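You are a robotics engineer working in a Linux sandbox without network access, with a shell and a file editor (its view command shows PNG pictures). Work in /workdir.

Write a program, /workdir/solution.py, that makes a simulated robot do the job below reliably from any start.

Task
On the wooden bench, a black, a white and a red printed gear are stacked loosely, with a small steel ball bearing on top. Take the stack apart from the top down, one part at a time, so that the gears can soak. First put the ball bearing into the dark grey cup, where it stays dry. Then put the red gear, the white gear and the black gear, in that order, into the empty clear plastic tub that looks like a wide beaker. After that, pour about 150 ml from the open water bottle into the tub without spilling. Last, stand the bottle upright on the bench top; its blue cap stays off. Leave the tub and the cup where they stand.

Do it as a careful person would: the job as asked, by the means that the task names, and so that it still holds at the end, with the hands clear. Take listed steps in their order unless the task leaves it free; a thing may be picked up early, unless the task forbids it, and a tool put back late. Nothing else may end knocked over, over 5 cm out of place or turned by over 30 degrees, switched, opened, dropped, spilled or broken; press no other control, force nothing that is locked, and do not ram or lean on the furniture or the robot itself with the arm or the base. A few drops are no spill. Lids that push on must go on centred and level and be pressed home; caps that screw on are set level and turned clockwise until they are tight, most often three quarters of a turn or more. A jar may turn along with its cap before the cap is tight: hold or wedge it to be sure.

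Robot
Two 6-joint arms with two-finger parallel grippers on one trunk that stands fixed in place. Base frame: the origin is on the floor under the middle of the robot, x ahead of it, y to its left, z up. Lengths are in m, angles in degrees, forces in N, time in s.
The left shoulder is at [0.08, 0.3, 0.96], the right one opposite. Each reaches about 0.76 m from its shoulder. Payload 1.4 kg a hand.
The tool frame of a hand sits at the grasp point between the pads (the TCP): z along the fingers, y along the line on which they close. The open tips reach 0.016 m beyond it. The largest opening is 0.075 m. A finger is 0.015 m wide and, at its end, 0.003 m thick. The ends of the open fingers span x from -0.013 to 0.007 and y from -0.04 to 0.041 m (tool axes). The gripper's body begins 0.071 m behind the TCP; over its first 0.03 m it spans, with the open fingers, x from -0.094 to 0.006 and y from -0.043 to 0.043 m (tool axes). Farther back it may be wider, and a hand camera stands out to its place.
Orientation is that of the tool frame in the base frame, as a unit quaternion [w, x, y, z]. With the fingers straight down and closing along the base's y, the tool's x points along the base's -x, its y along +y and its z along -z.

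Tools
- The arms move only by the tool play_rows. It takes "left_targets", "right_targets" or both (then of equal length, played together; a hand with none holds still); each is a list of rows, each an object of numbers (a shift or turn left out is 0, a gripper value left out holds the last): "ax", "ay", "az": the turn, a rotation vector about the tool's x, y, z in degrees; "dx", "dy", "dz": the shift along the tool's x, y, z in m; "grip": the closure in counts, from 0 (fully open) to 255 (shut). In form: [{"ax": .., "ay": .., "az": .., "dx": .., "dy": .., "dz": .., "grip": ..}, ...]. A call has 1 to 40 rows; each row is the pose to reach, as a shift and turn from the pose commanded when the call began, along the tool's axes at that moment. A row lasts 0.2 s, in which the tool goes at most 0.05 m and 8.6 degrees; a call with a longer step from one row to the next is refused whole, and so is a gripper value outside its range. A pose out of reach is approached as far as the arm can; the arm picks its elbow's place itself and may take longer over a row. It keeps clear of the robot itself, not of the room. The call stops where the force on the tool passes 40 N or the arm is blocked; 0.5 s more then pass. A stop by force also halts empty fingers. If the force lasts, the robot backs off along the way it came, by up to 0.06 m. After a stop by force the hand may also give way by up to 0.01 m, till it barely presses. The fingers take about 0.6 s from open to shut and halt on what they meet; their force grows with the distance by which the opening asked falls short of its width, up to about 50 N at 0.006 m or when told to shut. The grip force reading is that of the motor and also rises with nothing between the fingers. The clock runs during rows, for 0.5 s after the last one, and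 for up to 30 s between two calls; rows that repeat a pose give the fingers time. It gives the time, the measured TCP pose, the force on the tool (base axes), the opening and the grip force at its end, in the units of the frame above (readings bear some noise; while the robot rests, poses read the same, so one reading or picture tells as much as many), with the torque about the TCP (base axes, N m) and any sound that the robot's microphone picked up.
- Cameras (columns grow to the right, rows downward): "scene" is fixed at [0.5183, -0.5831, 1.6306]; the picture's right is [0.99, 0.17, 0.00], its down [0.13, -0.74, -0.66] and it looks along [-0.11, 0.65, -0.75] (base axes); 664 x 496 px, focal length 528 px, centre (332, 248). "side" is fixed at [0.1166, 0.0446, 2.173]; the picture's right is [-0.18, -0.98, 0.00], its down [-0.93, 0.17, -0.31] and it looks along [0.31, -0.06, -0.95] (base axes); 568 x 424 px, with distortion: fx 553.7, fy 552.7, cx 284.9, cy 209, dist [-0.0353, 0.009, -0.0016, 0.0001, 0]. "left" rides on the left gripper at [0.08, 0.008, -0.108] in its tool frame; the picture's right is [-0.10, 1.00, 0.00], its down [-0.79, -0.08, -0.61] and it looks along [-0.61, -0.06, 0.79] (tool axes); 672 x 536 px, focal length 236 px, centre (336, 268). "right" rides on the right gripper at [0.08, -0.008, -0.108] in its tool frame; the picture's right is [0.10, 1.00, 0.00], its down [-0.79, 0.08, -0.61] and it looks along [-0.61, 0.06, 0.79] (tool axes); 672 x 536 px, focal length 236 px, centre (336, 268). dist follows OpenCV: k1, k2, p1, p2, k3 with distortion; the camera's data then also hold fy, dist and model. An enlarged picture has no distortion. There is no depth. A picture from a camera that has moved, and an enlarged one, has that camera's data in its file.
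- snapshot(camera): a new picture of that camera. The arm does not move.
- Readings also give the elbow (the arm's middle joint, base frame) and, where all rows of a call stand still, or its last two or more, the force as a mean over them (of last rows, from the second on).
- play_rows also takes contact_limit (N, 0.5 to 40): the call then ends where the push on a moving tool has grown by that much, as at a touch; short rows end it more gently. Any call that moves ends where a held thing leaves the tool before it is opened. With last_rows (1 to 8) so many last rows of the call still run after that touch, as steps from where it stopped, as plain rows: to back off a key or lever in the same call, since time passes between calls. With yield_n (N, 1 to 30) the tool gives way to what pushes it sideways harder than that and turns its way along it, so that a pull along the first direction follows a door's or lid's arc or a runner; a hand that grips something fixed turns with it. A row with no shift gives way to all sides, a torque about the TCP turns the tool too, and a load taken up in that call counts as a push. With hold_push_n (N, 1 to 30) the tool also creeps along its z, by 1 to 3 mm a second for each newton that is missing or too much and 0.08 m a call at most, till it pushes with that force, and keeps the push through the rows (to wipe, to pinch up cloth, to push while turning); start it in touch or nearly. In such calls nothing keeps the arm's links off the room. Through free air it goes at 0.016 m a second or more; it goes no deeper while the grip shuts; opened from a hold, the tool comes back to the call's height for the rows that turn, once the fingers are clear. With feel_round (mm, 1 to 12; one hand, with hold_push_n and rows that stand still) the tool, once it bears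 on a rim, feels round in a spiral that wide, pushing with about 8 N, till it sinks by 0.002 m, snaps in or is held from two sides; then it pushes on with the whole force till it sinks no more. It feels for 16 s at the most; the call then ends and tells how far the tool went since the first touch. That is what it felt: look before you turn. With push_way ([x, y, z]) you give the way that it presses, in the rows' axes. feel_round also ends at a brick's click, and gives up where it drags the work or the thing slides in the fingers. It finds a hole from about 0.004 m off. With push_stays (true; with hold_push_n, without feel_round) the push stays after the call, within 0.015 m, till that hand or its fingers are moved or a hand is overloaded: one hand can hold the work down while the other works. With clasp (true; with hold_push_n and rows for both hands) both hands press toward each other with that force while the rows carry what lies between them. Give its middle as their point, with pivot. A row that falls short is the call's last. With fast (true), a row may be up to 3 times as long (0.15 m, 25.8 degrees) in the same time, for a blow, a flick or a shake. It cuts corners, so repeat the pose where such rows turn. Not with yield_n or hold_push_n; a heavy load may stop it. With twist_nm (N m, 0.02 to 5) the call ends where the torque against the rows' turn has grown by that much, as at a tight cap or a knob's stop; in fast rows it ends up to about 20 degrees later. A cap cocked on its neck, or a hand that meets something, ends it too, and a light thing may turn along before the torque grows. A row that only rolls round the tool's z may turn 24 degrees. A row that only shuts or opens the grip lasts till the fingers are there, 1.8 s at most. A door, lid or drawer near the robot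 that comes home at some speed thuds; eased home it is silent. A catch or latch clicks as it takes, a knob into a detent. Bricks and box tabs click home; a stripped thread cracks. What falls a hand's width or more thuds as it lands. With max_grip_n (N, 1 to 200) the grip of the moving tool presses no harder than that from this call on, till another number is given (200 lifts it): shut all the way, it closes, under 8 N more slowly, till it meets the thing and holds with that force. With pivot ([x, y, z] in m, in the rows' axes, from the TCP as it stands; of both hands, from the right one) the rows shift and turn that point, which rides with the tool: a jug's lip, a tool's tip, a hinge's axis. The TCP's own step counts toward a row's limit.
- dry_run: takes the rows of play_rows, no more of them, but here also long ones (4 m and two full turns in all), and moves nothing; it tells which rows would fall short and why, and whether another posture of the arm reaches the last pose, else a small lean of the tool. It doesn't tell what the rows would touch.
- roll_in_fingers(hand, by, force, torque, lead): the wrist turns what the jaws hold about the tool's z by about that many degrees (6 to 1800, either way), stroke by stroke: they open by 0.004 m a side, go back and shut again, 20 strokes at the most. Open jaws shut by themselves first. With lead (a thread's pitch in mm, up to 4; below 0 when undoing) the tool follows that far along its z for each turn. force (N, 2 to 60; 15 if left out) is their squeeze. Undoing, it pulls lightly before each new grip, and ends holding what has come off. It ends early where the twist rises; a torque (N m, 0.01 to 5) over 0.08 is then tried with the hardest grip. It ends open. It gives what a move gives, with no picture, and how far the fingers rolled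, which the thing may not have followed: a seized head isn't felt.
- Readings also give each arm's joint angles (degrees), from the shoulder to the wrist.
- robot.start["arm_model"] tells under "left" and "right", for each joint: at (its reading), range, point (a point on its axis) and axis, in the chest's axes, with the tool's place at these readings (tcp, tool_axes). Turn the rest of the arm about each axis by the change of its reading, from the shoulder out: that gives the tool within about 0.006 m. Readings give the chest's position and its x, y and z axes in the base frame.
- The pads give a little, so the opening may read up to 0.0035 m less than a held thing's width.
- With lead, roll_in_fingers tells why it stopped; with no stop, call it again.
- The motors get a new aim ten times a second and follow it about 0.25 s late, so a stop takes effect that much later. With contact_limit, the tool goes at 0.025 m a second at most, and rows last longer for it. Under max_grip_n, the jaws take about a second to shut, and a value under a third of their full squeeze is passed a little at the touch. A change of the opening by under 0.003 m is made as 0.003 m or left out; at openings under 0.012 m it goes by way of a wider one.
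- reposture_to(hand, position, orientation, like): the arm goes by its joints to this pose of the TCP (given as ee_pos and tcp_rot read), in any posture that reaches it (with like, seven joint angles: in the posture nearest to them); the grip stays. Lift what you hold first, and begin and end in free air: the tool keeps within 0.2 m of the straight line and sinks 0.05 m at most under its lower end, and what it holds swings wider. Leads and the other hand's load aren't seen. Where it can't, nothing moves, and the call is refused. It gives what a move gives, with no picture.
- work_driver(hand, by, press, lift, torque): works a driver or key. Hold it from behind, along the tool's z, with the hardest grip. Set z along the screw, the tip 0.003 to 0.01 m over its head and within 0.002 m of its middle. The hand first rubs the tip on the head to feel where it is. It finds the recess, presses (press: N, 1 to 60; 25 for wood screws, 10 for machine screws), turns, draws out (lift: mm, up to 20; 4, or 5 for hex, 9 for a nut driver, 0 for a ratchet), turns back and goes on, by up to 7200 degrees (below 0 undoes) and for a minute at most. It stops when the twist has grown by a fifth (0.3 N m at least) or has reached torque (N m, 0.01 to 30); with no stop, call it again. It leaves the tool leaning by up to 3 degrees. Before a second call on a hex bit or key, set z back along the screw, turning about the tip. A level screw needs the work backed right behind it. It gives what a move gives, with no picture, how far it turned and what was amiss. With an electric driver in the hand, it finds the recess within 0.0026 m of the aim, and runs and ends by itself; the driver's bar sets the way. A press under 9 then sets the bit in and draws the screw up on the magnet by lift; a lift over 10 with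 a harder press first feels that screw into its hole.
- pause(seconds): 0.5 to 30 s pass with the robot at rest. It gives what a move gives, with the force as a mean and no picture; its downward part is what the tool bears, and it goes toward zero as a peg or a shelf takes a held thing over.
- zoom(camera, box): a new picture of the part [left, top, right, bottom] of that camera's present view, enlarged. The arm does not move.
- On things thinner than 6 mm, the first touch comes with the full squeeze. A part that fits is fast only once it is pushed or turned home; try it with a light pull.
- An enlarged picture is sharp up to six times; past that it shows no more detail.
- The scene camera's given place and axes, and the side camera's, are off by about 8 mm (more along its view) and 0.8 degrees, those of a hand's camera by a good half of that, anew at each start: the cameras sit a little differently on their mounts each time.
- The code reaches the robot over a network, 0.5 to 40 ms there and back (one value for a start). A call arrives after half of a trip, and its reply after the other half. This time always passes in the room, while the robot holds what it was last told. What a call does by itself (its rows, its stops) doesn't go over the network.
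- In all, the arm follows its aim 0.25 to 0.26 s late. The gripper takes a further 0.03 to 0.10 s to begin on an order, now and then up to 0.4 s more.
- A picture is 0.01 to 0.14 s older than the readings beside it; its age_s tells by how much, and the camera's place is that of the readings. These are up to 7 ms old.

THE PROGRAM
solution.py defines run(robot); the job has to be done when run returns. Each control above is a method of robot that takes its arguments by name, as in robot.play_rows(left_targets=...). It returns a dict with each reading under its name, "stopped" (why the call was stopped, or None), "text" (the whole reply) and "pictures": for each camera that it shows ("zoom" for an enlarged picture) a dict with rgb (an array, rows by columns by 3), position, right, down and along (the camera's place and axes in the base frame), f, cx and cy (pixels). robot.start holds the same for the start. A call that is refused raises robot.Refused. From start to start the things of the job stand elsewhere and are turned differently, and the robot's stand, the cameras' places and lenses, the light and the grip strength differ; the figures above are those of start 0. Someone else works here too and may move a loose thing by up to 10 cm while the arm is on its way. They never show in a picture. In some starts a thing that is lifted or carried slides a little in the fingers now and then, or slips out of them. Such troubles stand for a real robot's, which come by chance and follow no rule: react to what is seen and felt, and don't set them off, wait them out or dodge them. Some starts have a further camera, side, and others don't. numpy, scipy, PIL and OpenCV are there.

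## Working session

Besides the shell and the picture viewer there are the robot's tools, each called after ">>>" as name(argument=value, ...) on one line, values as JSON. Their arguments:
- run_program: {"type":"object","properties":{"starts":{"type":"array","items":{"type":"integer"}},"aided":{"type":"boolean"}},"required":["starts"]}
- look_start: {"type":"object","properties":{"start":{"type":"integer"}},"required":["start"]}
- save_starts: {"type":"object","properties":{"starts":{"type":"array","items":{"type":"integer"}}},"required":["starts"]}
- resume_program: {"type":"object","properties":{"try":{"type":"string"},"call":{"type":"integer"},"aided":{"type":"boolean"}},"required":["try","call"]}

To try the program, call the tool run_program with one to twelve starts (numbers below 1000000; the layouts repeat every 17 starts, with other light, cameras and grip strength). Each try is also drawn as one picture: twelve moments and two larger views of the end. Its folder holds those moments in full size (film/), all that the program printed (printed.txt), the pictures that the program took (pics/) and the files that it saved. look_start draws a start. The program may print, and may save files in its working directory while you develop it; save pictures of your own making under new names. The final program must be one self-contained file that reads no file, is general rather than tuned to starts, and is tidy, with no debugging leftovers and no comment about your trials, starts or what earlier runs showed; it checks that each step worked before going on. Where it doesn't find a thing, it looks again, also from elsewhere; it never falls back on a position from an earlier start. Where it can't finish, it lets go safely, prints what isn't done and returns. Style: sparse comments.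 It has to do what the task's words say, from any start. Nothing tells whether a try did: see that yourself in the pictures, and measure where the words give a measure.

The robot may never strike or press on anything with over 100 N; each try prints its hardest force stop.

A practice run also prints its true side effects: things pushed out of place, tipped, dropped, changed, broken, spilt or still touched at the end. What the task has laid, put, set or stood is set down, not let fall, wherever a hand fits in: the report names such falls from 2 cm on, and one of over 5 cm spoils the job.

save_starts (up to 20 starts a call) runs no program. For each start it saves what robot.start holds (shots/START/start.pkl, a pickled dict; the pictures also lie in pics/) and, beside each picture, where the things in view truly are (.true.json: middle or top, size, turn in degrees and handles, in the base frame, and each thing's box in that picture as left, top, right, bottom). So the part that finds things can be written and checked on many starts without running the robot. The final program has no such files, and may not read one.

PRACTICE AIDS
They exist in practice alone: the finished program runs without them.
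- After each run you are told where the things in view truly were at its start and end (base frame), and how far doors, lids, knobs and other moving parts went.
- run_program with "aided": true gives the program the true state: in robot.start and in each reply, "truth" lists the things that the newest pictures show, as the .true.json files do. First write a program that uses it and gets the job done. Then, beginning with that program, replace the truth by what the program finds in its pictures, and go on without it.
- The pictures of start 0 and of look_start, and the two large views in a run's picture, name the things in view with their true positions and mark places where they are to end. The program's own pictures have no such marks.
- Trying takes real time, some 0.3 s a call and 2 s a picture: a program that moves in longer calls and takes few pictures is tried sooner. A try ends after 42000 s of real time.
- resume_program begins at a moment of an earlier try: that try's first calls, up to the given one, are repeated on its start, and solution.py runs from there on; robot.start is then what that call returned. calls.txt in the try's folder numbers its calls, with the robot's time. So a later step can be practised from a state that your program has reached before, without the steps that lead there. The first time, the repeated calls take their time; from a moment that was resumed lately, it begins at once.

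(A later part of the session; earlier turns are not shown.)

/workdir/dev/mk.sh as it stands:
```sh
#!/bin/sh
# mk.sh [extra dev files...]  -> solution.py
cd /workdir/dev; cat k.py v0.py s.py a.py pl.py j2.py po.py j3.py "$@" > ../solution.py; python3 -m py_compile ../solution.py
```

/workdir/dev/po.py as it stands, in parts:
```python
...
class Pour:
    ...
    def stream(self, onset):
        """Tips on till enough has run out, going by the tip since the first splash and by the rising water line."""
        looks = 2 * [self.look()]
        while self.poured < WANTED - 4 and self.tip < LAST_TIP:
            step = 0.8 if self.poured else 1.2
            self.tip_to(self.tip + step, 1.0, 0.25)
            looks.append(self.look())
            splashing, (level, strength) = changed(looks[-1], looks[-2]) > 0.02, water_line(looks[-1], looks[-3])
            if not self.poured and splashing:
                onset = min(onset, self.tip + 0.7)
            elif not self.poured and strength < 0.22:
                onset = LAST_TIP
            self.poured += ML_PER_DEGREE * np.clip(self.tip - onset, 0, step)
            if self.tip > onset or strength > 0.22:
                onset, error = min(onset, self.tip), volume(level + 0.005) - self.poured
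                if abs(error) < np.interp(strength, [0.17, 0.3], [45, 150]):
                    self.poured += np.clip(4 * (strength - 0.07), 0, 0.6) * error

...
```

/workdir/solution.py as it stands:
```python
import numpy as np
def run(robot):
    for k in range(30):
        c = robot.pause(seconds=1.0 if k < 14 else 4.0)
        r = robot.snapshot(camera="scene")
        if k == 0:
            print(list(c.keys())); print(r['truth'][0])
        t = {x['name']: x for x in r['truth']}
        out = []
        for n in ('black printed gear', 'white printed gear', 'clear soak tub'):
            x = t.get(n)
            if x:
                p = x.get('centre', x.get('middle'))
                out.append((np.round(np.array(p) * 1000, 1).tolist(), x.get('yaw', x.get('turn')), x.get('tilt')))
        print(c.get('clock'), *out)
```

>>> resume_program(try="036_start256", call=259, aided=true)

```text
start 256: the program ran to its end; ended at 477 s after 60 calls; force stops 0; side effects: gear black does not stay where it was left; picture: runs/038_start256/film.png
truly, at the start (base frame, m): ball bearing middle [0.54, 0.07, 0.907], turned -90.0 degrees; grey bead cup middle [0.506, 0.191, 0.888], turned 105.0 degrees; red printed gear middle [0.54, 0.07, 0.894], turned -90.0 degrees; clear soak tub middle [0.442, -0.042, 0.888], turned -91.0 degrees; white printed gear middle [0.54, 0.07, 0.874], turned -90.0 degrees; black printed gear middle [0.54, 0.07, 0.857], turned -90.0 degrees; distilled water bottle middle [0.504, -0.189, 0.944], turned 80.0 degrees; finishing bench top top [0.68, 0.21, 0.85], turned -90.0 degrees; lid middle [0.6, -0.28, 0.858], turned -90.0 degrees; support scrap middle [0.695, 0.223, 0.86], turned -97.0 degrees; sponge middle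 [0.73, 0.34, 0.866]; grey printed cover plate middle [0.73, -0.295, 0.86], turned 0.0 degrees; yellow scrap tray middle [0.725, 0.215, 0.87], turned 0.0 degrees; support scrap middle [0.725, 0.215, 0.86], turned -88.0 degrees; pliers middle [0.718, -0.452, 0.858], turned -82.0 degrees; tools drawer middle [0.623, 0.46, 0.652], slid to 0.0 (shut 0.0, open 0.38)
truly, at the end (base frame, m): ball bearing middle [0.521, 0.183, 0.857], turned -148.0 degrees; grey bead cup middle [0.506, 0.191, 0.888], turned 105.0 degrees; clear soak tub middle [0.448, -0.044, 0.888], turned -85.0 degrees; white printed gear middle [0.452, -0.018, 0.879], turned -8.0 degrees; black printed gear middle [0.448, -0.057, 0.892], turned -83.0 degrees; distilled water bottle middle [0.507, -0.185, 0.944], turned 86.0 degrees; finishing bench top top [0.68, 0.21, 0.85], turned -90.0 degrees; lid middle [0.6, -0.28, 0.858], turned -90.0 degrees
truly, parts that move: tools drawer slides from 0 (shut) to 380 (open) mm: 0 at the start, 0 to 0 on the way, 0 at the end
8.0], -85.0, 0)
395.1 ([448.0, -57.0, 895.0], -83.0, 1) ([452.0, -18.0, 879.0], -6.0, 90) ([448.0, -44.0, 888.0], -85.0, 0)
396.7 ([448.0, -57.0, 891.0], -83.0, 2) ([452.0, -18.0, 879.0], -6.0, 90) ([448.0, -44.0, 888.0], -85.0, 0)
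398.2 ([448.0, -56.0, 889.0], -83.0, 2) ([452.0, -18.0, 879.0], -4.0, 91) ([448.0, -44.0, 888.0], -85.0, 0)
399.8 ([448.0, -57.0, 891.0], -83.0, 1) ([452.0, -18.0, 879.0], -7.0, 90) ([448.0, -44.0, 888.0], -85.0, 0)
401.3 ([448.0, -57.0, 895.0], -83.0, 0) ([452.0, -18.0, 879.0], -8.0, 90) ([448.0, -44.0, 888.0], -85.0, 0)
402.9 ([448.0, -56.0, 891.0], -83.0, 1) ([452.0, -18.0, 879.0], -5.0, 91) ([448.0, -44.0, 888.0], -85.0, 0)
404.4 ([448.0, -56.0, 889.0], -83.0, 1) ([452.0, -18.0, 879.0], -5.0, 91) ([448.0, -44.0, 888.0], -85.0, 0)
409.0 ([448.0, -57.0, 890.0], -83.0, 1) ([452.0, -18.0, 879.0], -7.0, 90) ([448.0, -44.0, 888.0], -85.0, 0)
413.5 ([448.0, -57.0, 895.0], -83.0, 1) ([452.0, -18.0, 879.0], -8.0, 90) ([448.0, -44.0, 888.0], -85.0, 0)
418.1 ([448.0, -56.0, 891.0], -83.0, 2) ([452.0, -18.0, 879.0], -4.0, 91) ([448.0, -44.0, 888.0], -85.0, 0)
422.6 ([448.0, -56.0, 889.0], -83.0, 2) ([452.0, -18.0, 879.0], -5.0, 91) ([448.0, -44.0, 888.0], -85.0, 0)
427.1 ([448.0, -57.0, 890.0], -83.0, 1) ([452.0, -18.0, 879.0], -8.0, 90) ([448.0, -44.0, 888.0], -85.0, 0)
431.7 ([448.0, -57.0, 894.0], -83.0, 0) ([452.0, -18.0, 879.0], -8.0, 90) ([448.0, -44.0, 888.0], -85.0, 0)
436.2 ([448.0, -57.0, 892.0], -83.0, 0) ([452.0, -18.0, 879.0], -8.0, 90) ([448.0, -44.0, 888.0], -85.0, 0)
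440.8 ([448.0, -56.0, 890.0], -83.0, 1) ([452.0, -18.0, 879.0], -4.0, 91) ([448.0, -44.0, 888.0], -85.0, 0)
445.3 ([448.0, -57.0, 890.0], -83.0, 0) ([452.0, -18.0, 879.0], -7.0, 90) ([448.0, -44.0, 888.0], -85.0, 0)
449.9 ([447.0, -56.0, 889.0], -83.0, 1) ([452.0, -18.0, 879.0], -6.0, 91) ([448.0, -44.0, 888.0], -85.0, 0)
454.4 ([448.0, -57.0, 889.0], -83.0, 1) ([452.0, -18.0, 879.0], -7.0, 90) ([448.0, -44.0, 888.0], -85.0, 0)
459.0 ([448.0, -57.0, 895.0], -83.0, 0) ([452.0, -18.0, 879.0], -8.0, 90) ([448.0, -44.0, 888.0], -85.0, 0)
463.5 ([448.0, -57.0, 892.0], -83.0, 1) ([452.0, -18.0, 879.0], -7.0, 90) ([448.0, -44.0, 888.0], -85.0, 0)
468.1 ([448.0, -57.0, 889.0], -83.0, 2) ([452.0, -18.0, 879.0], -6.0, 91) ([448.0, -44.0, 888.0], -85.0, 0)
472.6 ([448.0, -57.0, 892.0], -83.0, 1) ([452.0, -18.0, 879.0], -8.0, 90) ([448.0, -44.0, 888.0], -85.0, 0)
477.1 ([448.0, -57.0, 892.0], -83.0, 1) ([452.0, -18.0, 879.0], -8.0, 90) ([448.0, -44.0, 888.0], -85.0, 0)
```

```bash
cd /workdir; cd dev; ./mk.sh; cd ..; ls runs | tr '\n' ' '; ls runs/036_start256 runs/038_start256; for f in 57 58 59 60 61 62; do echo "--- t$f"; cat dev/t$f.py; done
```

```text
002_start11 003_start11 004_start16 005_start2 006_start15 007_start3 007_start7 008_start0 009_start0 010_start1 011_start1 012_start4 013_start0 013_start13 014_start20 014_start22 015_start23 015_start31 016_start34 016_start42 016_start48 016_start49 017_start51 017_start55 017_start56 017_start57 017_start63 017_start65 018_start51 018_start55 018_start57 019_start55 019_start57 020_start55 020_start57 021_start51 021_start53 022_start10 022_start2 023_start10 023_start2 024_start68 024_start70 024_start72 024_start74 024_start80 024_start82 025_start101 025_start68 025_start72 025_start82 025_start86 025_start98 026_start101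 026_start72 026_start86 026_start98 027_start200 027_start201 027_start202 027_start203 027_start204 027_start205 027_start206 027_start207 027_start208 028_start209 028_start210 028_start211 028_start212 028_start213 028_start214 028_start215 028_start216 029_start217 029_start229 029_start230 029_start231 030_start218 030_start219 030_start220 030_start221 030_start222 030_start223 030_start224 030_start225 031_start226 031_start227 031_start228 031_start232 031_start233 031_start234 032_start235 032_start236 032_start237 032_start238 032_start239 032_start240 032_start241 032_start242 033_start233 033_start234 033_start235 033_start236 033_start241 034_start228 034_start233 034_start234 034_start236 035_start243 035_start244 035_start245 035_start246 035_start247 035_start248 036_start248 036_start249 036_start250 036_start251 036_start252 036_start253 036_start254 036_start255 036_start256 036_start257 037_start256 038_start256 runs/036_start256:
calls.txt
film
film.png
log.pkl
pics
printed.txt
solution.py

runs/038_start256:
calls.txt
film
film.png
pics
printed.txt
solution.py
--- t57
exec(open('fl.py').read())
ims=[]
for run in sys.argv[1:] or RUNS:
    F,P=frames(run); seen=P['seen']; k=[i for i,f in enumerate(F) if f[1]>0][3]
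    if run=='30:225': k=14
    v=F[k][2]; a,b,c=(.026,.035,.004) if run<'30' else (.026,.0315,.006)
    side=(P['gap']-P['way']+180)%360-180
    lip=turn(2,P['way'])@([a,b,0]*turn(2,side+np.clip(90*np.sign(side)-side,-45,45))[:,0]-[c,0,0])
    v.rgb=v.rgb.copy()
    for z in (.092,.075,.054,.03):
        u,w=v.pixel(seen+lip+z*UP); cv2.circle(v.rgb,(int(u),int(w)),3,(0,255,0),-1)
    for u,w in v.pixel(seen+ring(.049,.075,n=40)[0]): cv2.circle(v.rgb,(int(u),int(w)),1,(255,0,0),-1)
    ims.append(picture(v,'%s g%.0f w%.0f'%(run,P['gap'],P['way']))[:330])
show(ims,4,sc=.85)
--- t58
exec(open('fl.py').read())
ims=[]
for run in sys.argv[1:] or RUNS:
    F,P=frames(run); seen=P['seen']; out=[]
    a,b,c=(.026,.035,.004) if run<'30' else (.026,.0315,.006)
    side=(P['gap']-P['way']+180)%360-180; W=turn(2,P['way'])
    lip=W@([a,b,0]*turn(2,side+np.clip(90*np.sign(side)-side,-45,45))[:,0]-[c,0,0])
    for k in (3,5,7,9,13):
        tip,_,v,rd=F[k]; R=W@turn(1,tip); neck=seen+lip+np.interp(tip,[74,78,82,86,90,94],[.105,.099,.096,.092,.089,.087])*UP+R@(NECK-LIP)
        f,A,s=locate(v,SHAPES['collar'],neck,R,.012,.004,1)
        ray=unit(neck-v.eye); h=unit(np.cross(ray,UP)); up=np.cross(h,ray); d=f-v.eye; d=d*norm(neck-v.eye)/norm(d)+v.eye-neck
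        out.append('%.0f:%.2f(%.1f,%.1f)'%(tip,s,1000*d@h,1000*d@up))
    print(run,'cam %.0f'%(bearing_of(v.eye-seen)-P['way']),'g%.0f'%P['gap'],*out)
--- t59
# t59.py run:start i j k ... -> whole fill frames
exec(open('fl.py').read())
F,P=frames(sys.argv[1]); ims=[]
for i in map(int,sys.argv[2:]):
    v=F[i][2]; im=np.clip(255*(v.rgb[...,::-1]/255.)**.8,0,255).astype(np.uint8)[::-1,::-1].copy(); cv2.putText(im,'%.1f'%F[i][0],(3,24),0,.8,(0,255,255),2); ims.append(im)
show(ims,4,sc=.62)
--- t60
# replay the stream filter on logged frames
exec(open('fl.py').read())
for run in sys.argv[1:] or RUNS:
    F,P=frames(run); F=F[1:]; n=max(i for i in range(1,len(F)) if F[i][0]>F[i-1][0])
    K=[lookof(f[2],P['seen']) for f in F]; out=[]
    class Q(Pour):
        def __init__(s): s.k=0; s.tip=F[0][0]; s.poured=0.
        def look(s): return K[s.k]
        def tip_to(s,t,*a):
            out.append('%.1f:%.0f'%(s.tip,s.poured)); s.k+=1
            if s.k>n: raise Lost
            s.tip=F[s.k][0]
    q=Q()
    src=open('po.py').read(); a=src.index('    def stream'); b=src.index('    def gauge')
    import textwrap; ns={}; exec(textwrap.dedent(src[a:b]).replace('looks.append(','step=self.tip-F[self.k-1][0]; looks.append('),globals(),ns)
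    try: ns['stream'](q,LAST_TIP); out.append('%.1f:%.0f'%(q.tip,q.poured))
    except Lost: pass
    print(run,*[o for o in out if not o.endswith(':0')],'| top',round(F[n][0],1),'ch %.2f'%changed(K[-1],K[0]))
--- t61
import sys
exec(open('/workdir/solution.py').read().split('# ---- dev')[0]); exec(open('/workdir/dev/dbg.py').read())
ims=[]
for s in sys.argv[2:]:
    L=load(sys.argv[1]+':'+s)[0]
    for i,e in enumerate(L):
        if e['tag'].startswith('slid'):
            im=e['pic']['rgb'][::-1,::-1,::-1].copy(); cv2.putText(im,'%s %d'%(s,i),(3,24),0,.8,(0,255,255),2); ims.append(im)
show(ims[:12],4,sc=.62)
--- t62
import sys
exec(open('/workdir/solution.py').read().split('# ---- dev')[0].split('def fill(self):\n    self.tip_to(68')[0]); exec(open('/workdir/dev/dbg.py').read())
for s in sys.argv[2:]:
    L=load(sys.argv[1]+':'+s)[0]
    for i,e in enumerate(L):
        if e['tag'].startswith('slid'):
            foot=e['fits'][0][1]+.02*UP; band=SHAPES['band']; slides=np.arange(-.01,.05,.001)
            f=band.rate(View(e['pic']),foot+(band.middle-slides[:,None])*UP,np.eye(3)[None],.003); k=f.argmax()
            print(s,i,'%.0f fit %.2f other %.2f'%(slides[k]*1000,f[k],f[abs(slides-slides[k])>.008].max()))
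```

View /workdir/dev/m1.png

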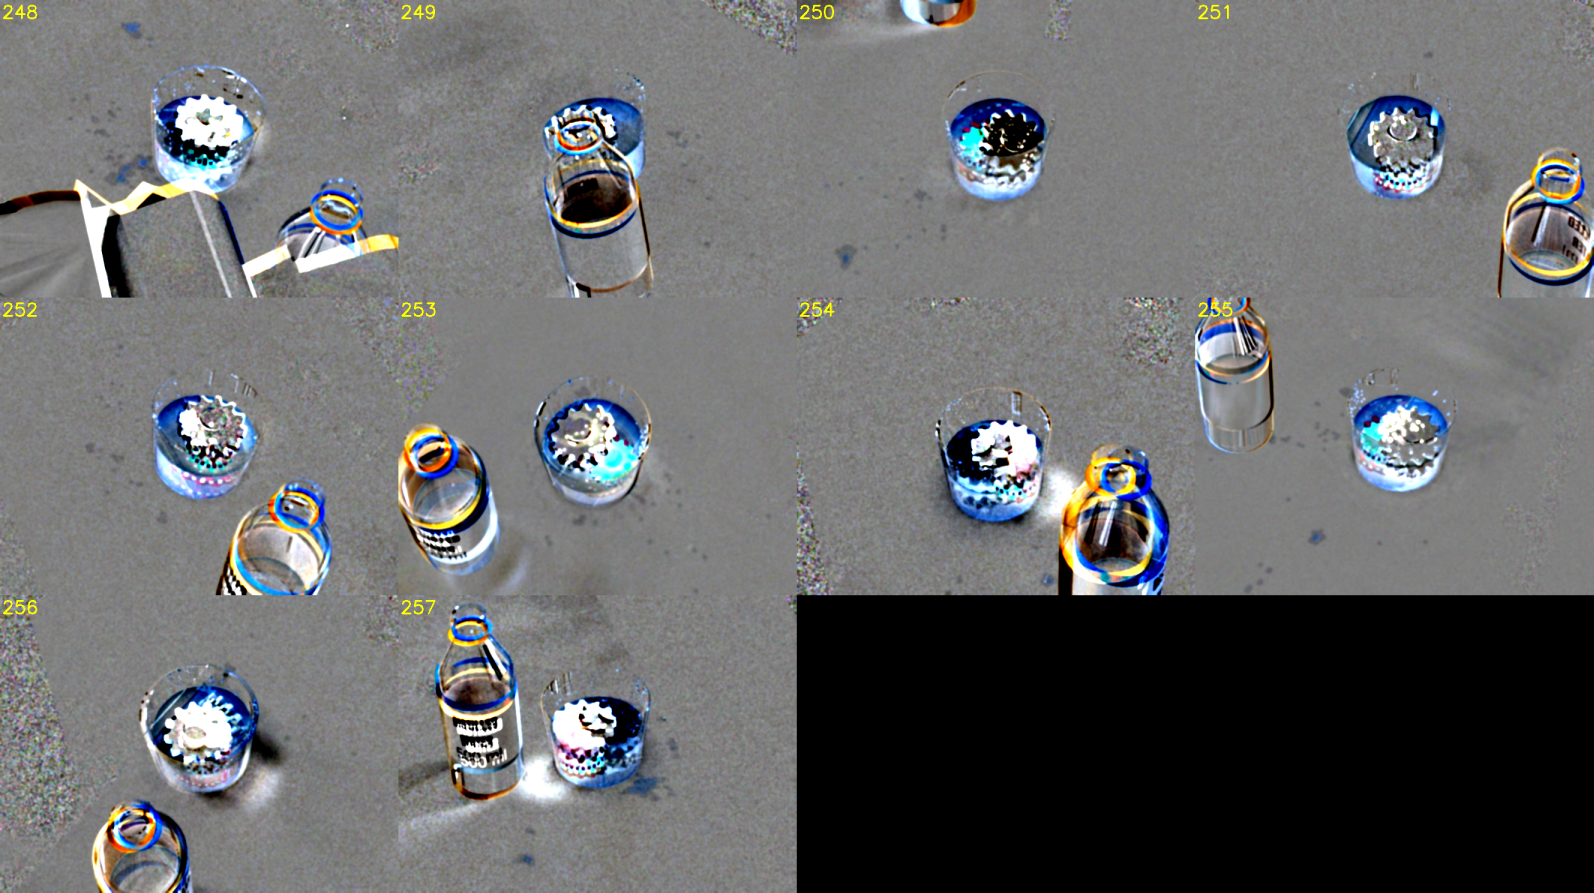

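```bash
cd /workdir/dev; sed -i 's/while self.poured < WANTED - 4 and/while self.poured < WANTED and/' po.py; grep -n "WANTED" po.py j3.py; ./mk.sh; cd ..; python -m pyflakes solution.py 2>&1 | head; wc solution.py; md5sum solution.py; cp solution.py dev/final_v1.py; cat dev/k.py dev/v0.py | head -330
```

```text
po.py:5:WANTED, ENOUGH, ML_PER_DEGREE, LAST_TIP = 150, 130, 17, 106
po.py:91:        while self.poured < WANTED and self.tip < LAST_TIP:
python3.13: No module named pyflakes
 1380  8771 67596 solution.py
b5a7e7721c0bf97798b766623c817179  solution.py
"""Take the gear stack apart, put the gears to soak and pour 150 ml of water on them."""
from collections import namedtuple

import cv2
import numpy as np
from scipy import ndimage
from scipy.optimize import least_squares
from scipy.spatial.transform import Rotation

BENCH = 0.85
UP = np.array([0.0, 0.0, 1.0])
OPEN = 0.075


# ---------------------------------------------------------------- geometry

def turn(axis, degrees):
    """Rotation matrices about the x, y or z axis."""
    a = np.radians(np.asarray(degrees, float))
    i, j = (axis + 1) % 3, (axis + 2) % 3
    m = np.zeros(a.shape + (3, 3))
    m[..., axis, axis] = 1
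    m[..., i, i] = m[..., j, j] = np.cos(a)
    m[..., j, i], m[..., i, j] = np.sin(a), -np.sin(a)
    return m


def rotation(vector):
    return Rotation.from_rotvec(vector, degrees=True).as_matrix()


def rotvec(matrix):
    return Rotation.from_matrix(matrix).as_rotvec(degrees=True)


def facing(heading, tilt):
    """Tool axes with a level closing line and the fingers leaning forward from straight down."""
    return turn(2, heading) @ turn(1, 180 - np.asarray(tilt, float))


def norm(v):
    return np.linalg.norm(v, axis=-1)


def unit(v):
    return v / np.maximum(norm(v), 1e-12)[..., None]


def bearing_of(v):
    return np.degrees(np.arctan2(v[..., 1], v[..., 0]))


def choices(*ranges):
    return [a.ravel() for a in np.meshgrid(*ranges, indexing="ij")]


def place(p, R, points):
    """Tool-frame points in the base frame, for one pose or many."""
    return p[..., None, :] + points @ np.swapaxes(R, -1, -2)


# ---------------------------------------------------------------- the arm's body

UPPER, FORE, FORE_BEND, WRIST = 0.264, 0.2522, 13.76, 0.074
WRIST_TO_TCP = np.array([0.044, 0.0, 0.1663])
LOW = np.array([-140.0, -84, 30, -85, -84, -114])
HIGH = np.array([140.0, 114, 170, 85, 84, 114])
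TIP = np.array([0.0, 0.0, 0.016])

FINGER_EDGE = np.array(
    [(6, z) for z in (16, 8, 0, *range(-6, -40, -3), -45, -55, -66)] + list(np.linspace((-6, 16), (-51, -36), 18))
    + [(-62, -43), (-78, -49), (-95, -52), (-95, -68), (-20, -30), (-20, -55), (-50, -60)]) / 1000
PALM = np.array(
    [(x, y, -76, 14) for x in (-84, -58, -30, -4) for y in (-34, 0, 34)]
    + [(-44, 0, z, 32) for z in (-105, -130, -155, -180)] + [(-83, 0, -97, 20)]
    + [(x, 0, -116, 12) for x in (0, 17, 34, 51, 68)] + [(87, 0, -116, 26)]) / 1000


def finger_points(opening):
    x, z = FINGER_EDGE.T
    thick = np.interp(z, [-0.055, -0.014, 0.016], [0.025, 0.0075, 0.003])
    return np.concatenate([np.c_[x, s * (opening / 2 + t), z] for s in (-1, 1) for t in (0 * thick, thick)])


def shoulder(side):
    return np.array([0.06, 0.3 if side == "left" else -0.3, 0.96])


def joints_for(side, p, R):
    """Joint angles for tool poses, and how far (degrees) they stay inside their ranges."""
    w = p - R @ WRIST_TO_TCP - shoulder(side)
    a1 = bearing_of(w)
    m = turn(2, -a1) @ R
    a5 = -np.degrees(np.arcsin(np.clip(m[..., 1, 2], -1, 1)))
    a6 = np.degrees(np.arctan2(m[..., 1, 0], m[..., 1, 1]))
    pitch = (np.degrees(np.arctan2(m[..., 0, 2], m[..., 2, 2])) + 60) % 360 - 60
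    x = norm(w[..., :2]) - 0.02 - WRIST * np.sin(np.radians(pitch))
    z = w[..., 2] - WRIST * np.cos(np.radians(pitch))
    c = (x * x + z * z - UPPER ** 2 - FORE ** 2) / (2 * UPPER * FORE)
    bend = np.arccos(np.clip(c, -1, 1))
    a2 = np.degrees(np.arctan2(x, z) - np.arctan2(FORE * np.sin(bend), UPPER + FORE * np.cos(bend)))
    a3 = np.degrees(bend) + FORE_BEND
    q = np.stack([a1, a2, a3, pitch - a2 - a3, a5, a6], -1)
    return q, np.minimum(q - LOW, HIGH - q).min(-1)


def chain(side, q):
    """Elbow, wrist joint, wrist centre, wrist axes and the tool's pose at these joint angles."""
    yaw = turn(2, q[..., 0])
    elbow = shoulder(side) + 0.02 * yaw[..., 0] + UPPER * (yaw @ turn(1, q[..., 1]))[..., 2]
    joint = elbow + FORE * (yaw @ turn(1, q[..., 1] + q[..., 2] - FORE_BEND))[..., 2]
    axes = yaw @ turn(1, q[..., 1:4].sum(-1))
    centre = joint + WRIST * axes[..., 2]
    R = axes @ turn(0, q[..., 4]) @ turn(2, q[..., 5])
    return elbow, joint, centre, axes, centre + R @ WRIST_TO_TCP, R


def tool_pose(side, q):
    return chain(side, q)[4:]


def arm_balls(side, q):
    """Centres and radii of balls that cover the arm up to the fingers' roots."""
    elbow, joint, centre, axes, p, R = chain(side, q)
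    links = [elbow + t * (joint - elbow) for t in (0.0, 0.3, 0.55, 0.8, 1.0)]
    links += [centre - d * axes[..., 0] for d in (0.055, 0.08)] + [(joint + centre) / 2 - 0.03 * axes[..., 0]]
    radii = np.r_[0.05, 0.045, 0.045, 0.045, 0.048, 0.038, 0.038, 0.04, PALM[:, 3]]
    return np.concatenate([np.stack(links, -2), place(p, R, PALM[:, :3])], -2), radii


def gap_to_posts(points, radii, posts):
    """Least distance from balls to upright cylinders (x, y, radius, top)."""
    gap = np.full(points.shape[:-2], 1.0)
    for x, y, r, top in posts:
        out = np.hypot(points[..., 0] - x, points[..., 1] - y) - r
        over = points[..., 2] - top
        d = np.where((out > 0) & (over > 0), np.hypot(out, over), np.maximum(out, over))
        gap = np.minimum(gap, (d - radii).min(-1))
    return gap


def gap_to_balls(points, radii, others, other_radii):
    squares = (points ** 2).sum(-1)[..., None] + (others ** 2).sum(-1) - 2 * points @ others.T
    return (np.sqrt(np.maximum(squares, 0)) - radii[:, None] - other_radii).min((-2, -1))


def line(q0, q1, step=2.0):
    n = int(np.ceil(np.abs(q1 - q0).max() / step)) + 1
    return np.linspace(q0, q1, max(n, 2))


def route(side, q0, q1, gap, need=0.02):
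    """A short joint path with room around it; gap(q) gives the room at many postures."""
    rng = np.random.default_rng(0)
    ends = gap(np.array([q0, q1]))

    def cost(a, b):
        q = line(a, b, 2.5)
        p = tool_pose(side, q)[0]
        floor = np.full(len(q), need)
        for end, room in zip((q0, q1), ends):
            floor = np.minimum(floor, room - 0.002 + 0.15 * norm(p - tool_pose(side, end)[0]))
        room = gap(q)
        if (room < floor).any():
            return np.inf
        length = norm(np.diff(p, axis=0)) + norm(np.diff(q, axis=0)) * 0.001
        return (length * (1 + (0.05 / np.maximum(room[1:], 0.008)) ** 2)).sum() + 0.03

    best, path = cost(q0, q1), [q0, q1]
    if gap(line(q0, q1)).min() > 0.05:
        return path
    for spread in (12.0, 25.0, 40.0):
        mix = np.clip(rng.uniform(-0.3, 1.3, (400, 1)), 0, 1)
        vias = q0 + mix * (q1 - q0) + rng.normal(size=(400, 6)) * spread * [0.7, 1, 1, 1, 0.5, 0.5]
        vias = np.clip(vias, LOW, HIGH)
        vias = vias[gap(vias) > need + 0.01][:70]
        there = np.array([cost(q0, v) for v in vias])
        back = np.array([cost(v, q1) for v in vias])
        for i in np.argsort(there)[:7]:
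            for j in np.argsort(back)[:7]:
                if there[i] + back[j] < best:
                    total = there[i] + cost(vias[i], vias[j]) + back[j]
                    if total < best:
                        best, path = total, [q0, vias[i], vias[j], q1]
        for v, total in zip(vias, there + back):
            if total < best:
                best, path = total, [q0, v, q1]
        if np.isfinite(best):
            return path
    return None

# ---------------------------------------------------------------- pictures

def smooth(image, sigma):
    return cv2.GaussianBlur(image.astype(np.float32), (0, 0), sigma)


class View:
    """A picture with its camera."""

    def __init__(self, picture):
        self.rgb = picture["rgb"]
        self.eye = np.array(picture["position"], float)
        self.axes = np.array([picture["right"], picture["down"], picture["along"]], float)
        self.f, self.centre = picture["f"], np.array([picture["cx"], picture["cy"]])
        self.size = np.array(self.rgb.shape[1::-1])
        self.layers = {}

    def pixel(self, points):
        d = (points - self.eye) @ self.axes.T
        return self.centre + self.f * d[..., :2] / np.maximum(d[..., 2:], 1e-3)

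    def ray(self, pixels):
        d = (pixels - self.centre) / self.f
        return unit(d @ self.axes[:2] + self.axes[2])

    def layer(self, name, blur):
        """A blurred log-colour channel. The layer haze is warm where wood shows, bare or through clear plastic."""
        key = name, round(max(blur, 0.7), 1)
        if not self.layers:
            r, g, b = np.moveaxis(np.log(smooth(self.rgb, 0.6) + 8), 2, 0)
            self.layers = {"warm": r - b, "red": r - g, "light": g, "pale": b, "dark": -r}
        if key not in self.layers and name == "haze":
            wood = self.wood()
            image = smooth(self.layers["warm"] * wood, key[1]) / np.maximum(smooth(wood, key[1]), 1e-3)
            self.layers[key] = np.where(wood, image, np.float32("nan"))
        elif key not in self.layers:
            self.layers[key] = smooth(self.layers[name], key[1])
        return self.layers[key]

    def wood(self):
        if "wood" not in self.layers:
            warm = self.layer("warm", 1.2)
            brown = np.abs(self.layer("red", 1.2) - 0.39 * warm) < 0.09
            usual = np.percentile(np.r_[warm[brown & (warm > 0.38)], 0.6], 65)
            mask = brown & (warm > 0.47 * usual) & (warm < 1.35 * usual)
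            self.layers["wood"] = ndimage.binary_erosion(mask, iterations=2, border_value=1)
        return self.layers["wood"]

    def sample(self, image, points):
        uv = (self.pixel(points) - 0.5).astype(np.float32)
        flat = uv.reshape(-1, uv.shape[-2], 2)
        return cv2.remap(image, flat, None, cv2.INTER_LINEAR, borderMode=cv2.BORDER_CONSTANT,
                         borderValue=np.nan).reshape(uv.shape[:-1])


def ring(radius, z, start=0, end=360, n=48):
    """Points and tangents of an arc; angle 0 faces the camera."""
    a = np.radians(start + (end - start) * (np.arange(n) + 0.5) / n)
    return np.c_[radius * np.cos(a), radius * np.sin(a), z + 0 * a], np.c_[-np.sin(a), np.cos(a), 0 * a]


def flanks(eye, low, high, n=12):
    """The two outlines of a cone between (radius, z) low and high, and the angle at which they lie."""
    slope = (high[0] - low[0]) / (high[1] - low[1])
    a = np.arccos(np.clip((low[0] + slope * (eye[2] - low[1])) / eye[0], -1, 1))
    r, z = np.linspace(low, high, 2 * n + 1)[1::2].T
    points = np.concatenate([np.c_[r * np.cos(a), s * r * np.sin(a), z] for s in (1, -1)])
    tangents = np.concatenate([np.tile([slope * np.cos(a), s * slope * np.sin(a), 1], (n, 1)) for s in (1, -1)])
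    return (points, tangents), np.degrees(a)


def edge(eye, curve, layer, step, across=None, rough=0.0):
    """A curve across which a layer rises by about step, outwards or along the direction across."""
    points, tangents = curve
    n = unit(np.cross(tangents, points - eye))
    out = points * [1, 1, 0] if across is None else across
    return points, n * np.sign((n * out).sum(-1))[:, None], layer, step, rough


class Shape:
    """Edges of a round thing that stands on its origin; build(eye) lists them for a camera in its x-z plane."""

    def __init__(self, build, middle, grain, size):
        self.build, self.middle, self.grain, self.size = build, middle, grain, size

    def rate(self, view, middles, axes, width):
        """How well the edges lie on the picture's, for many poses; about 0.4 for a good fit."""
        to_eye = ((view.eye - middles)[:, None] @ axes)[:, 0]
        R = axes @ turn(2, bearing_of(to_eye))
        feet = middles - self.middle * axes[..., 2]
        eye = np.array([norm(to_eye[:, :2]).mean(), 0, to_eye[:, 2].mean() + self.middle])
        scale = view.f / norm(to_eye).mean()
        width = max(width, 1.0 / scale)
        total, count = 0, 0
        for points, n, layer, step, rough in self.build(eye):
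            span = max(width, rough)
            image = view.layer(layer, 0.6 * span * scale)
            rise = (view.sample(image, place(feet, R, points + span * n))
                    - view.sample(image, place(feet, R, points - span * n))) / step
            total, count = total + np.nan_to_num(rise / (1 + np.abs(rise))).sum(-1), count + len(points)
        return total / count


def climb(score, start, spread, widths, n=128, rounds=5):
    """Cross-entropy search from coarse to fine; score(x, width) rates many rows at once."""
    rng = np.random.default_rng(0)
    mean, cov = np.array(start, float), np.diag(np.square(spread, dtype=float))
    for width in widths:
        for _ in range(rounds):
            x = rng.multivariate_normal(mean, cov, n, method="eigh")
            x[0] = mean
            best = x[np.argsort(-score(x, width))[:n // 8]]
            d = best - mean
            mean, cov = best.mean(0), 0.6 * d.T @ d / len(d) + 0.4 * cov
        cov = 1.5 * cov
    return mean, float(score(mean[None], widths[-1])[0])


def peaks(points, scores, apart, count):
    chosen = []
    for i in np.argsort(-scores):
        if all(norm(points[i] - points[j]) > apart for j in chosen):
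            chosen.append(i)
            if len(chosen) == count:
                break
    return chosen


def locate(view, shape, foot, axes=np.eye(3), reach=0.02, depth=0.01, lean=3.0, tries=3):
    """Fits a shape near a guess. Gives its foot, its axes and the fit's score."""
    middle = foot + shape.middle * axes[:, 2]
    ray = unit(middle - view.eye)
    across = unit(np.cross(ray, view.axes[1]))
    frame = np.array([across, np.cross(ray, across), ray])
    distance = norm(middle - view.eye)

    def poses(x):
        middles = view.eye + (1 + x[:, 2:3] / distance) * (x[:, :2] @ frame[:2] + distance * ray)
        return middles, axes @ turn(0, x[:, 3]) @ turn(1, x[:, 4])
```

```bash
cd /workdir/dev; cat s.py a.py pl.py
```

```text
# ---------------------------------------------------------------- the things

def bearing_edges(eye):
    return [edge(eye, ring(0.0088, 0.007), "light", 1), edge(eye, ring(0.0064, 0.007, n=32), "dark", 1),
            edge(eye, ring(0.011, 0.007, 90, 270, 24), "warm", 0.5)]


def cup_edges(eye):
    sides, a = flanks(eye, (0.0315, 0), (0.035, 0.075))
    return [edge(eye, sides, "warm", 0.4), edge(eye, ring(0.035, 0.075, a, 360 - a, 36), "warm", 0.4),
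            edge(eye, ring(0.0315, 0, -a, a, 24), "warm", 0.4), edge(eye, ring(0.0328, 0.075, -80, 80, 32), "light", 0.5)]


def tub_edges(eye):
    sides, a = flanks(eye, (0.0415, 0.003), (0.049, 0.075))
    return [edge(eye, ring(0.049, 0.075, n=96), "haze", 0.05), edge(eye, sides, "haze", 0.05),
            edge(eye, ring(0.0384, 0.003, n=48), "haze", 0.04)]


def bottle_edges(eye):
    sides, a = flanks(eye, (0.033, 0.038), (0.033, 0.1135), 20)
    lower, band, upper = (ring(0.033, z, 8 - a, a - 8, 24) for z in (0.038, 0.102, 0.1135))
    return [edge(eye, sides, "warm", 0.3), edge(eye, lower, "light", 0.3, UP), edge(eye, band, "warm", -0.7, UP),
            edge(eye, upper, "warm", 0.7, UP), edge(eye, ring(0.0163, 0.1705), "warm", 0.7)]


def collar_edges(eye):
    return [edge(eye, ring(0.0163, 0, -135, 135), "warm", 0.7), edge(eye, ring(0.0135, 0.003, -120, 120, 32), "warm", -0.7)]


def band_edges(eye, origin=0.0):
    return [edge(eye, ring(0.033, z - origin, -65, 65, 20), "warm", step, UP) for z, step in ((0.102, -0.7), (0.1135, 0.7))]


def neck_edges(eye):
    return [edge(eye, ring(0.016, 0, -110, 110), "warm", 0.7), *band_edges(eye, 0.1705)]


def gear(radius, height, layer, step):
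    def edges(eye):
        sides, a = flanks(eye, (radius - 0.0003, 0.001), (radius - 0.0003, height - 0.001))
        return [edge(eye, sides, layer, step, rough=0.0005),
                edge(eye, ring(radius - 0.002, height, a, 360 - a, 28), layer, step, rough=0.0012),
                edge(eye, ring(radius - 0.002, 0, -a, a, 28), layer, step, rough=0.0012)]
    return Shape(edges, height / 2, 0.0025, radius)


SHAPES = {"bearing": Shape(bearing_edges, 0.007, 0.0012, 0.01), "cup": Shape(cup_edges, 0.05, 0.003, 0.04),
          "tub": Shape(tub_edges, 0.05, 0.003, 0.05), "bottle": Shape(bottle_edges, 0.1, 0.004, 0.06),
          "neck": Shape(neck_edges, 0, 0.0015, 0.017), "collar": Shape(collar_edges, 0, 0.0015, 0.017),
          "band": Shape(band_edges, 0.108, 0.002, 0.033), "red": gear(0.022, 0.017, "red", -0.7),
          "white": gear(0.026, 0.017, "pale", -0.5), "black": gear(0.03, 0.011, "dark", -0.7)}
SURE_FIT = {"cup": 0.27, "tub": 0.16, "bottle": 0.23, "red": 0.22, "white": 0.28, "black": 0.28, "bearing": 0.26}


# ---------------------------------------------------------------- the arm

SLACK = np.array([0.15, 0.6, 0.3, 0.26, 0.22, 0.2])
WIGGLE = np.outer([1.6, -1.6, 1.6, -1.6, 1.2, -1.2, 0.7, -0.7, 0, 0], [0.25, 0.9, -0.55, 0.45, 0.35, 0.3])


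class Trouble(Exception):
    """A step can't go on as planned."""


class Slipped(Trouble):
    """The held thing has left the fingers."""


class Lost(Trouble):
    """A thing isn't seen where it was."""


class Moved(Trouble):
    """A thing is seen some way from where it was."""


def zoom_on(robot, camera, view, point, radius):
    """An enlarged picture of the ball of this radius round a point."""
    half = np.clip(view.f * radius / norm(point - view.eye) / view.size[1], 1 / 12, 0.5) * view.size
    middle = np.clip(view.pixel(point), half, view.size - half)
    box = np.clip(np.round([middle - half, middle + half]), 0, view.size).astype(int)
    return View(robot.zoom(camera=camera, box=box.ravel().tolist())["pictures"]["zoom"])


class Scene:
    """The fixed camera."""

    def __init__(self, robot):
        self.robot, self.camera, self.offset = robot, View(robot.start["pictures"]["scene"]), np.zeros(3)

    def look(self, point, radius):
        return zoom_on(self.robot, "scene", self.camera, point, radius)


def sweep(p0, R0, p1, R1, n=24):
    t = np.linspace(0, 1, n)[:, None]
    return p0 + t * (p1 - p0), R0 @ rotation(t * rotvec(R0.T @ R1))


class Arm:
    """One arm. Its poses are the readings, turned by the lean that its camera last found."""

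    def __init__(self, robot, side):
        self.robot, self.side, self.reply = robot, side, robot.start
        self.aim = p, R = self.read()
        self.slack, self.lean, self.shift, self.offset = np.zeros(6), np.eye(3), np.zeros(3), np.zeros(3)
        self.sag, self.goal, self.home, self.way_out = np.zeros(6), np.zeros(6), None, None
        self.load = np.zeros((0, 4))
        self.camera = View(robot.start["pictures"][side])
        self.eye, self.eye_axes = (self.camera.eye - p) @ R, self.camera.axes @ R

    def read(self):
        w, x, y, z = self.reply[self.side + "_tcp_rot"]
        return np.array(self.reply[self.side + "_ee_pos"], float), Rotation.from_quat([x, y, z, w]).as_matrix()

    def pose(self):
        p, R = self.read()
        return p, self.lean @ R

    def joints(self, p, R):
        return joints_for(self.side, p, self.lean.T @ R)

    def posture(self):
        return joints_for(self.side, *self.read())[0]

    def width(self):
        return self.reply[self.side + "_gripper_width"]

    def balls(self, q):
        """Balls that cover the arm and what it carries."""
        balls, radii = arm_balls(self.side, q)
        return np.concatenate([balls, place(*tool_pose(self.side, q), self.load[:, :3])], -2), np.r_[radii, self.load[:, 3]]

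    def play(self, rows, **options):
        try:
            self.reply = self.robot.play_rows(**{self.side + "_targets": rows}, **options)
        except self.robot.Refused as refusal:
            return str(refusal)
        return self.reply["stopped"] or ("out of reach" in self.reply["text"] and "out of reach")

    def follow(self, qs, pace=1.0, gain=1.0, fine=False, **options):
        """Runs along a joint path, leading each joint by its sag, which is learnt with this gain, and by its slack.

        A fine move ends with a fading wiggle that frees the joints from their friction.
        """
        here = self.posture()
        sag = np.clip(joints_for(self.side, *self.aim)[0] - here - SLACK * self.slack, -7, 7)
        self.sag, self.goal = self.sag + gain * (sag - self.sag), self.goal + gain * (here - self.goal)
        qs = np.r_[[self.goal], qs]
        p, R = tool_pose(self.side, qs)
        steps = np.maximum(norm(np.diff(p, axis=0)) / 0.03, norm(rotvec(np.swapaxes(R[:-1], 1, 2) @ R[1:])) / 6)
        way = np.r_[0, np.cumsum(steps + 1e-9)]
        t = np.linspace(0, 1, int(np.ceil(1.3 * way[-1] / pace)) + 1)[1:]
        aims = []
        for q in np.array([np.interp(way[-1] * (0.4 * t + 0.6 * t * t * (3 - 2 * t)), way, q) for q in qs.T]).T:
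            self.slack, self.goal = np.clip(self.slack + (q - self.goal) / 0.15, -1, 1), q
            aims.append(tool_pose(self.side, q + self.sag + SLACK * self.slack))
        if fine:
            self.slack, aims = np.zeros(6), aims[:-1] + list(zip(*tool_pose(self.side, self.goal + self.sag + WIGGLE)))
        for k in range(0, len(aims), 40):
            p0, R0 = self.aim
            rows = [dict(zip(("dx", "dy", "dz", "ax", "ay", "az"), np.r_[(p - p0) @ R0, rotvec(R0.T @ R)].tolist()))
                    for p, R in aims[k:k + 40]]
            self.aim = aims[k + len(rows) - 1]
            stopped = self.play(rows, **options)
            if stopped:
                self.aim = self.read()
                raise (Slipped if "held thing" in stopped else Trouble)(f"the {self.side} arm was stopped: {stopped}")

    def slide(self, p, R=None, pace=1.0, **options):
        """Moves in a straight line."""
        p0, R0 = self.pose()
        self.follow(self.joints(*sweep(p0, R0, p, R0 if R is None else R))[0], pace, **options)

    def settle(self, p, R, within=0.001, pace=0.5, tries=3):
        """Goes for a pose till it is read near enough, a little less strictly each time. Gives the miss."""
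        for k in range(tries + 1):
            p0, R0 = self.pose()
            miss = max(norm(p - p0), norm(rotvec(R0.T @ R)) / 800)
            if k == tries or miss < within + 0.00025 * k:
                return miss
            self.slide(p, R, pace, gain=1.0 if self.slack.any() else 0.6, fine=True)

    def grip(self, opening, **options):
        self.play([{"grip": int(round(255 * (1 - np.clip(opening / OPEN, 0, 1))))}], **options)
        return self.width()

    def mounted(self, view, p, R):
        view.eye, view.axes = p + R @ (self.eye - self.shift), self.eye_axes @ R.T
        return view

    def look(self, point, radius):
        view = zoom_on(self.robot, self.side, self.mounted(self.camera, *self.pose()), point, radius)
        R = view.axes.T @ self.eye_axes
        return self.mounted(view, view.eye - R @ self.eye, self.lean @ R)

    def find_fingers(self):
        """Finds how the camera sits on its mount from the fingers' edges."""
        p, R = self.pose()
        view = self.mounted(self.look(p + R @ [0, 0, 0.005], 0.05), np.zeros(3), np.eye(3))
        points, normals = [], []
        for s in (-1, 1):
            y = s * self.width() / 2
            for a, b, out, n in (((-0.008, y, 0.0134), (-0.0276, y, -0.012), (0, -s, 0), 16),
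                                 ((0.0065, y + s * 0.0027, 0.015), (0.0065, y + s * 0.0076, -0.012), (0, s, 0), 16),
                                 ((0.0065, y + s * 0.0005, 0.016), (0.0065, y + s * 0.002, 0.016), (1, 0, 1), 5)):
                normal = unit(np.cross(np.subtract(b, a), a - view.eye))
                points += list(np.linspace(a, b, n))
                normals += n * [normal * np.sign(normal @ out)]
        points, normals = np.array(points), np.array(normals)

        def score(x, width):
            at, blur = x[:, None] + points, 4 * width * view.f
            rise = sum(view.sample(image, at + width * normals) - view.sample(image, at - width * normals)
                       for image in (view.layer("light", blur), view.layer("warm", blur))) / 0.8
            return np.nan_to_num(rise / (1 + np.abs(rise))).mean(-1)

        grid = np.stack(np.meshgrid(*3 * [np.arange(-7, 8) * 0.002]), -1).reshape(-1, 3) - self.shift
        shift, fit = climb(score, grid[np.argmax(score(grid, 0.002))], 3 * [0.001], (0.001, 0.0005, 0.00025))
        if fit > 0.2:
            self.shift = self.shift + shift

    def measure(self, shape, guess, reach, depth=0.012, lean=2.0, trust=(0.6, 0.6), least=0.17):
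        """Locates an upright thing and learns from its axis how the hand leans, in roll and in pitch."""
        view = self.look(guess + shape.middle * UP, 1.4 * shape.size + reach)
        foot, axes, fit = locate(view, shape, guess, reach=reach, depth=depth, lean=lean)
        middle = foot + shape.middle * axes[:, 2]
        if fit < least or norm(middle - shape.middle * UP - guess) > 1.5 * reach + depth:
            return None
        p, error = self.read()[0], np.degrees(np.cross(axes[:, 2], UP))
        pitch = (error @ view.axes[0]) * view.axes[0]
        fix = rotation(trust[0] * (error - pitch) + trust[1] * pitch)
        self.lean = fix @ self.lean
        return p + fix @ (middle - p) - shape.middle * UP


# ---------------------------------------------------------------- planning

SIZES = {"cup": [(0.036, 0.075)], "tub": [(0.05, 0.075)], "bottle": [(0.033, 0.145), (0.019, 0.188)],
         "black": [(0.03, 0.014)], "white": [(0.026, 0.02)], "red": [(0.022, 0.02)], "bearing": [(0.011, 0.007)]}
BOTTLE_BALLS = np.array([(0, 0, 0.02, 0.036), (0, 0, 0.055, 0.034), (0, 0, 0.09, 0.034), (0, 0, 0.12, 0.034),
                         (0, 0, 0.15, 0.024), (0, 0, 0.176, 0.018)])
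BOTTLE_OUTLINE = np.array([(0.033, z) for z in np.linspace(0, 0.125, 14)]
                          + list(np.linspace((0.0305, 0.134), (0.0135, 0.168), 8)) + [(0.017, 0.17), (0.0135, 0.188)])
PARTS = ("black", "white", "red", "bearing")
LEVEL = {"white": 0.014, "red": 0.034, "bearing": 0.054}
GRIP_HEIGHT = {"black": 0.001, "white": 0.0075, "red": 0.0075, "bearing": -0.0015}
GAPE = {"black": OPEN, "white": OPEN, "red": 0.068, "bearing": 0.034}
INSIDE = {"cup": (0.029, 0.0328), "tub": (0.0384, 0.0465)}
CORNER = np.array([0.006, 0.0, 0.016])
LIP, NECK = np.array([0.0135, 0.0, 0.188]), np.array([0.0, 0.0, 0.1705])


def over(foot, part, R, up):
    """Where the TCP is when the fingers' lowest corner is this far above its grip on a part."""
    return foot + (GRIP_HEIGHT[part] + up) * UP - R @ CORNER - 0.3 * up * R[..., 2] * [1, 1, 0]


def beside(foot, R, back):
    """Where the TCP is when it is this far short of its grip on the bottle."""
    return foot + (0.09 + 0.18 * back) * UP + (0.005 - back) * unit(R[..., 2] * [1, 1, 0])


def inner_radius(vessel, height):
    return np.interp(height, [0.003, 0.075], INSIDE[vessel])


def deepest(vessel, points):
    """The lowest height of an origin at which its points (many sets of them) clear a vessel's wall."""
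    low, high = INSIDE[vessel]
    out = norm(points[..., :2]) + (0.002 if vessel == "cup" else 0)
    lowest = np.where(out > high, 0.076, np.interp(out, [low, high], [0.0, 0.075]))
    return (lowest - points[..., 2]).max(-1)


def pour_path(tub, gap, way, spin, hold, tips):
    """Tool poses that tip the bottle, held at the pose hold in its own axes, towards the bearing way.

    The stream runs near the wall at the bearing gap; as the first spurt tends away from the robot, it keeps farther
    from that wall. The lip comes as low as the bottle and the hand clear the rim.
    """
    side = (gap - np.asarray(way) + 180) % 360 - 180
    lip = [0.022, 0.028, 0] * turn(2, side + np.clip(90 * np.sign(side) - side, -45, 45))[..., :, 0] - [0.006, 0, 0]
    lip = (lip - 0.005 * turn(2, -np.asarray(way))[..., :, 0])[..., None, :]
    tips, way, spin = np.asarray(tips, float), turn(2, way)[..., None, :, :], turn(2, spin)[..., None, :, :]
    R, hand = turn(1, tips), np.r_[finger_points(0.063), PALM[:12, :3] + [-0.01, 0, 0.01]]
    hand = place(np.zeros(3), R @ spin, place(*hold, hand))
    bottle = place(np.zeros(3), R, np.insert(BOTTLE_OUTLINE, 1, 0, axis=1))
    feet = lip - np.outer(np.interp(tips, [0, 20, 55, 75], [0.07, 0.04, 0.012, 0]), [1, 0, 0]) - R @ LIP
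    rim = 0.082 + np.interp(tips, [45, 74], [0.025, 0])[:, None]
    lift = np.interp(tips, [0, 40, 70], [0.11, 0.055, 0.034]) - (feet[..., None, :] + bottle)[..., 2].min(-1)
    for points in (feet[..., None, :] + bottle, feet[..., None, :] + hand):
        lift = np.maximum(lift, (rim - np.maximum(norm(points[..., :2]) - 0.053, 0) - points[..., 2]).max(-1))
    feet, R = tub + (way @ (feet + lift[..., None] * UP)[..., None])[..., 0], way @ R @ spin
    return feet + R @ hold[0], R @ hold[1]
```

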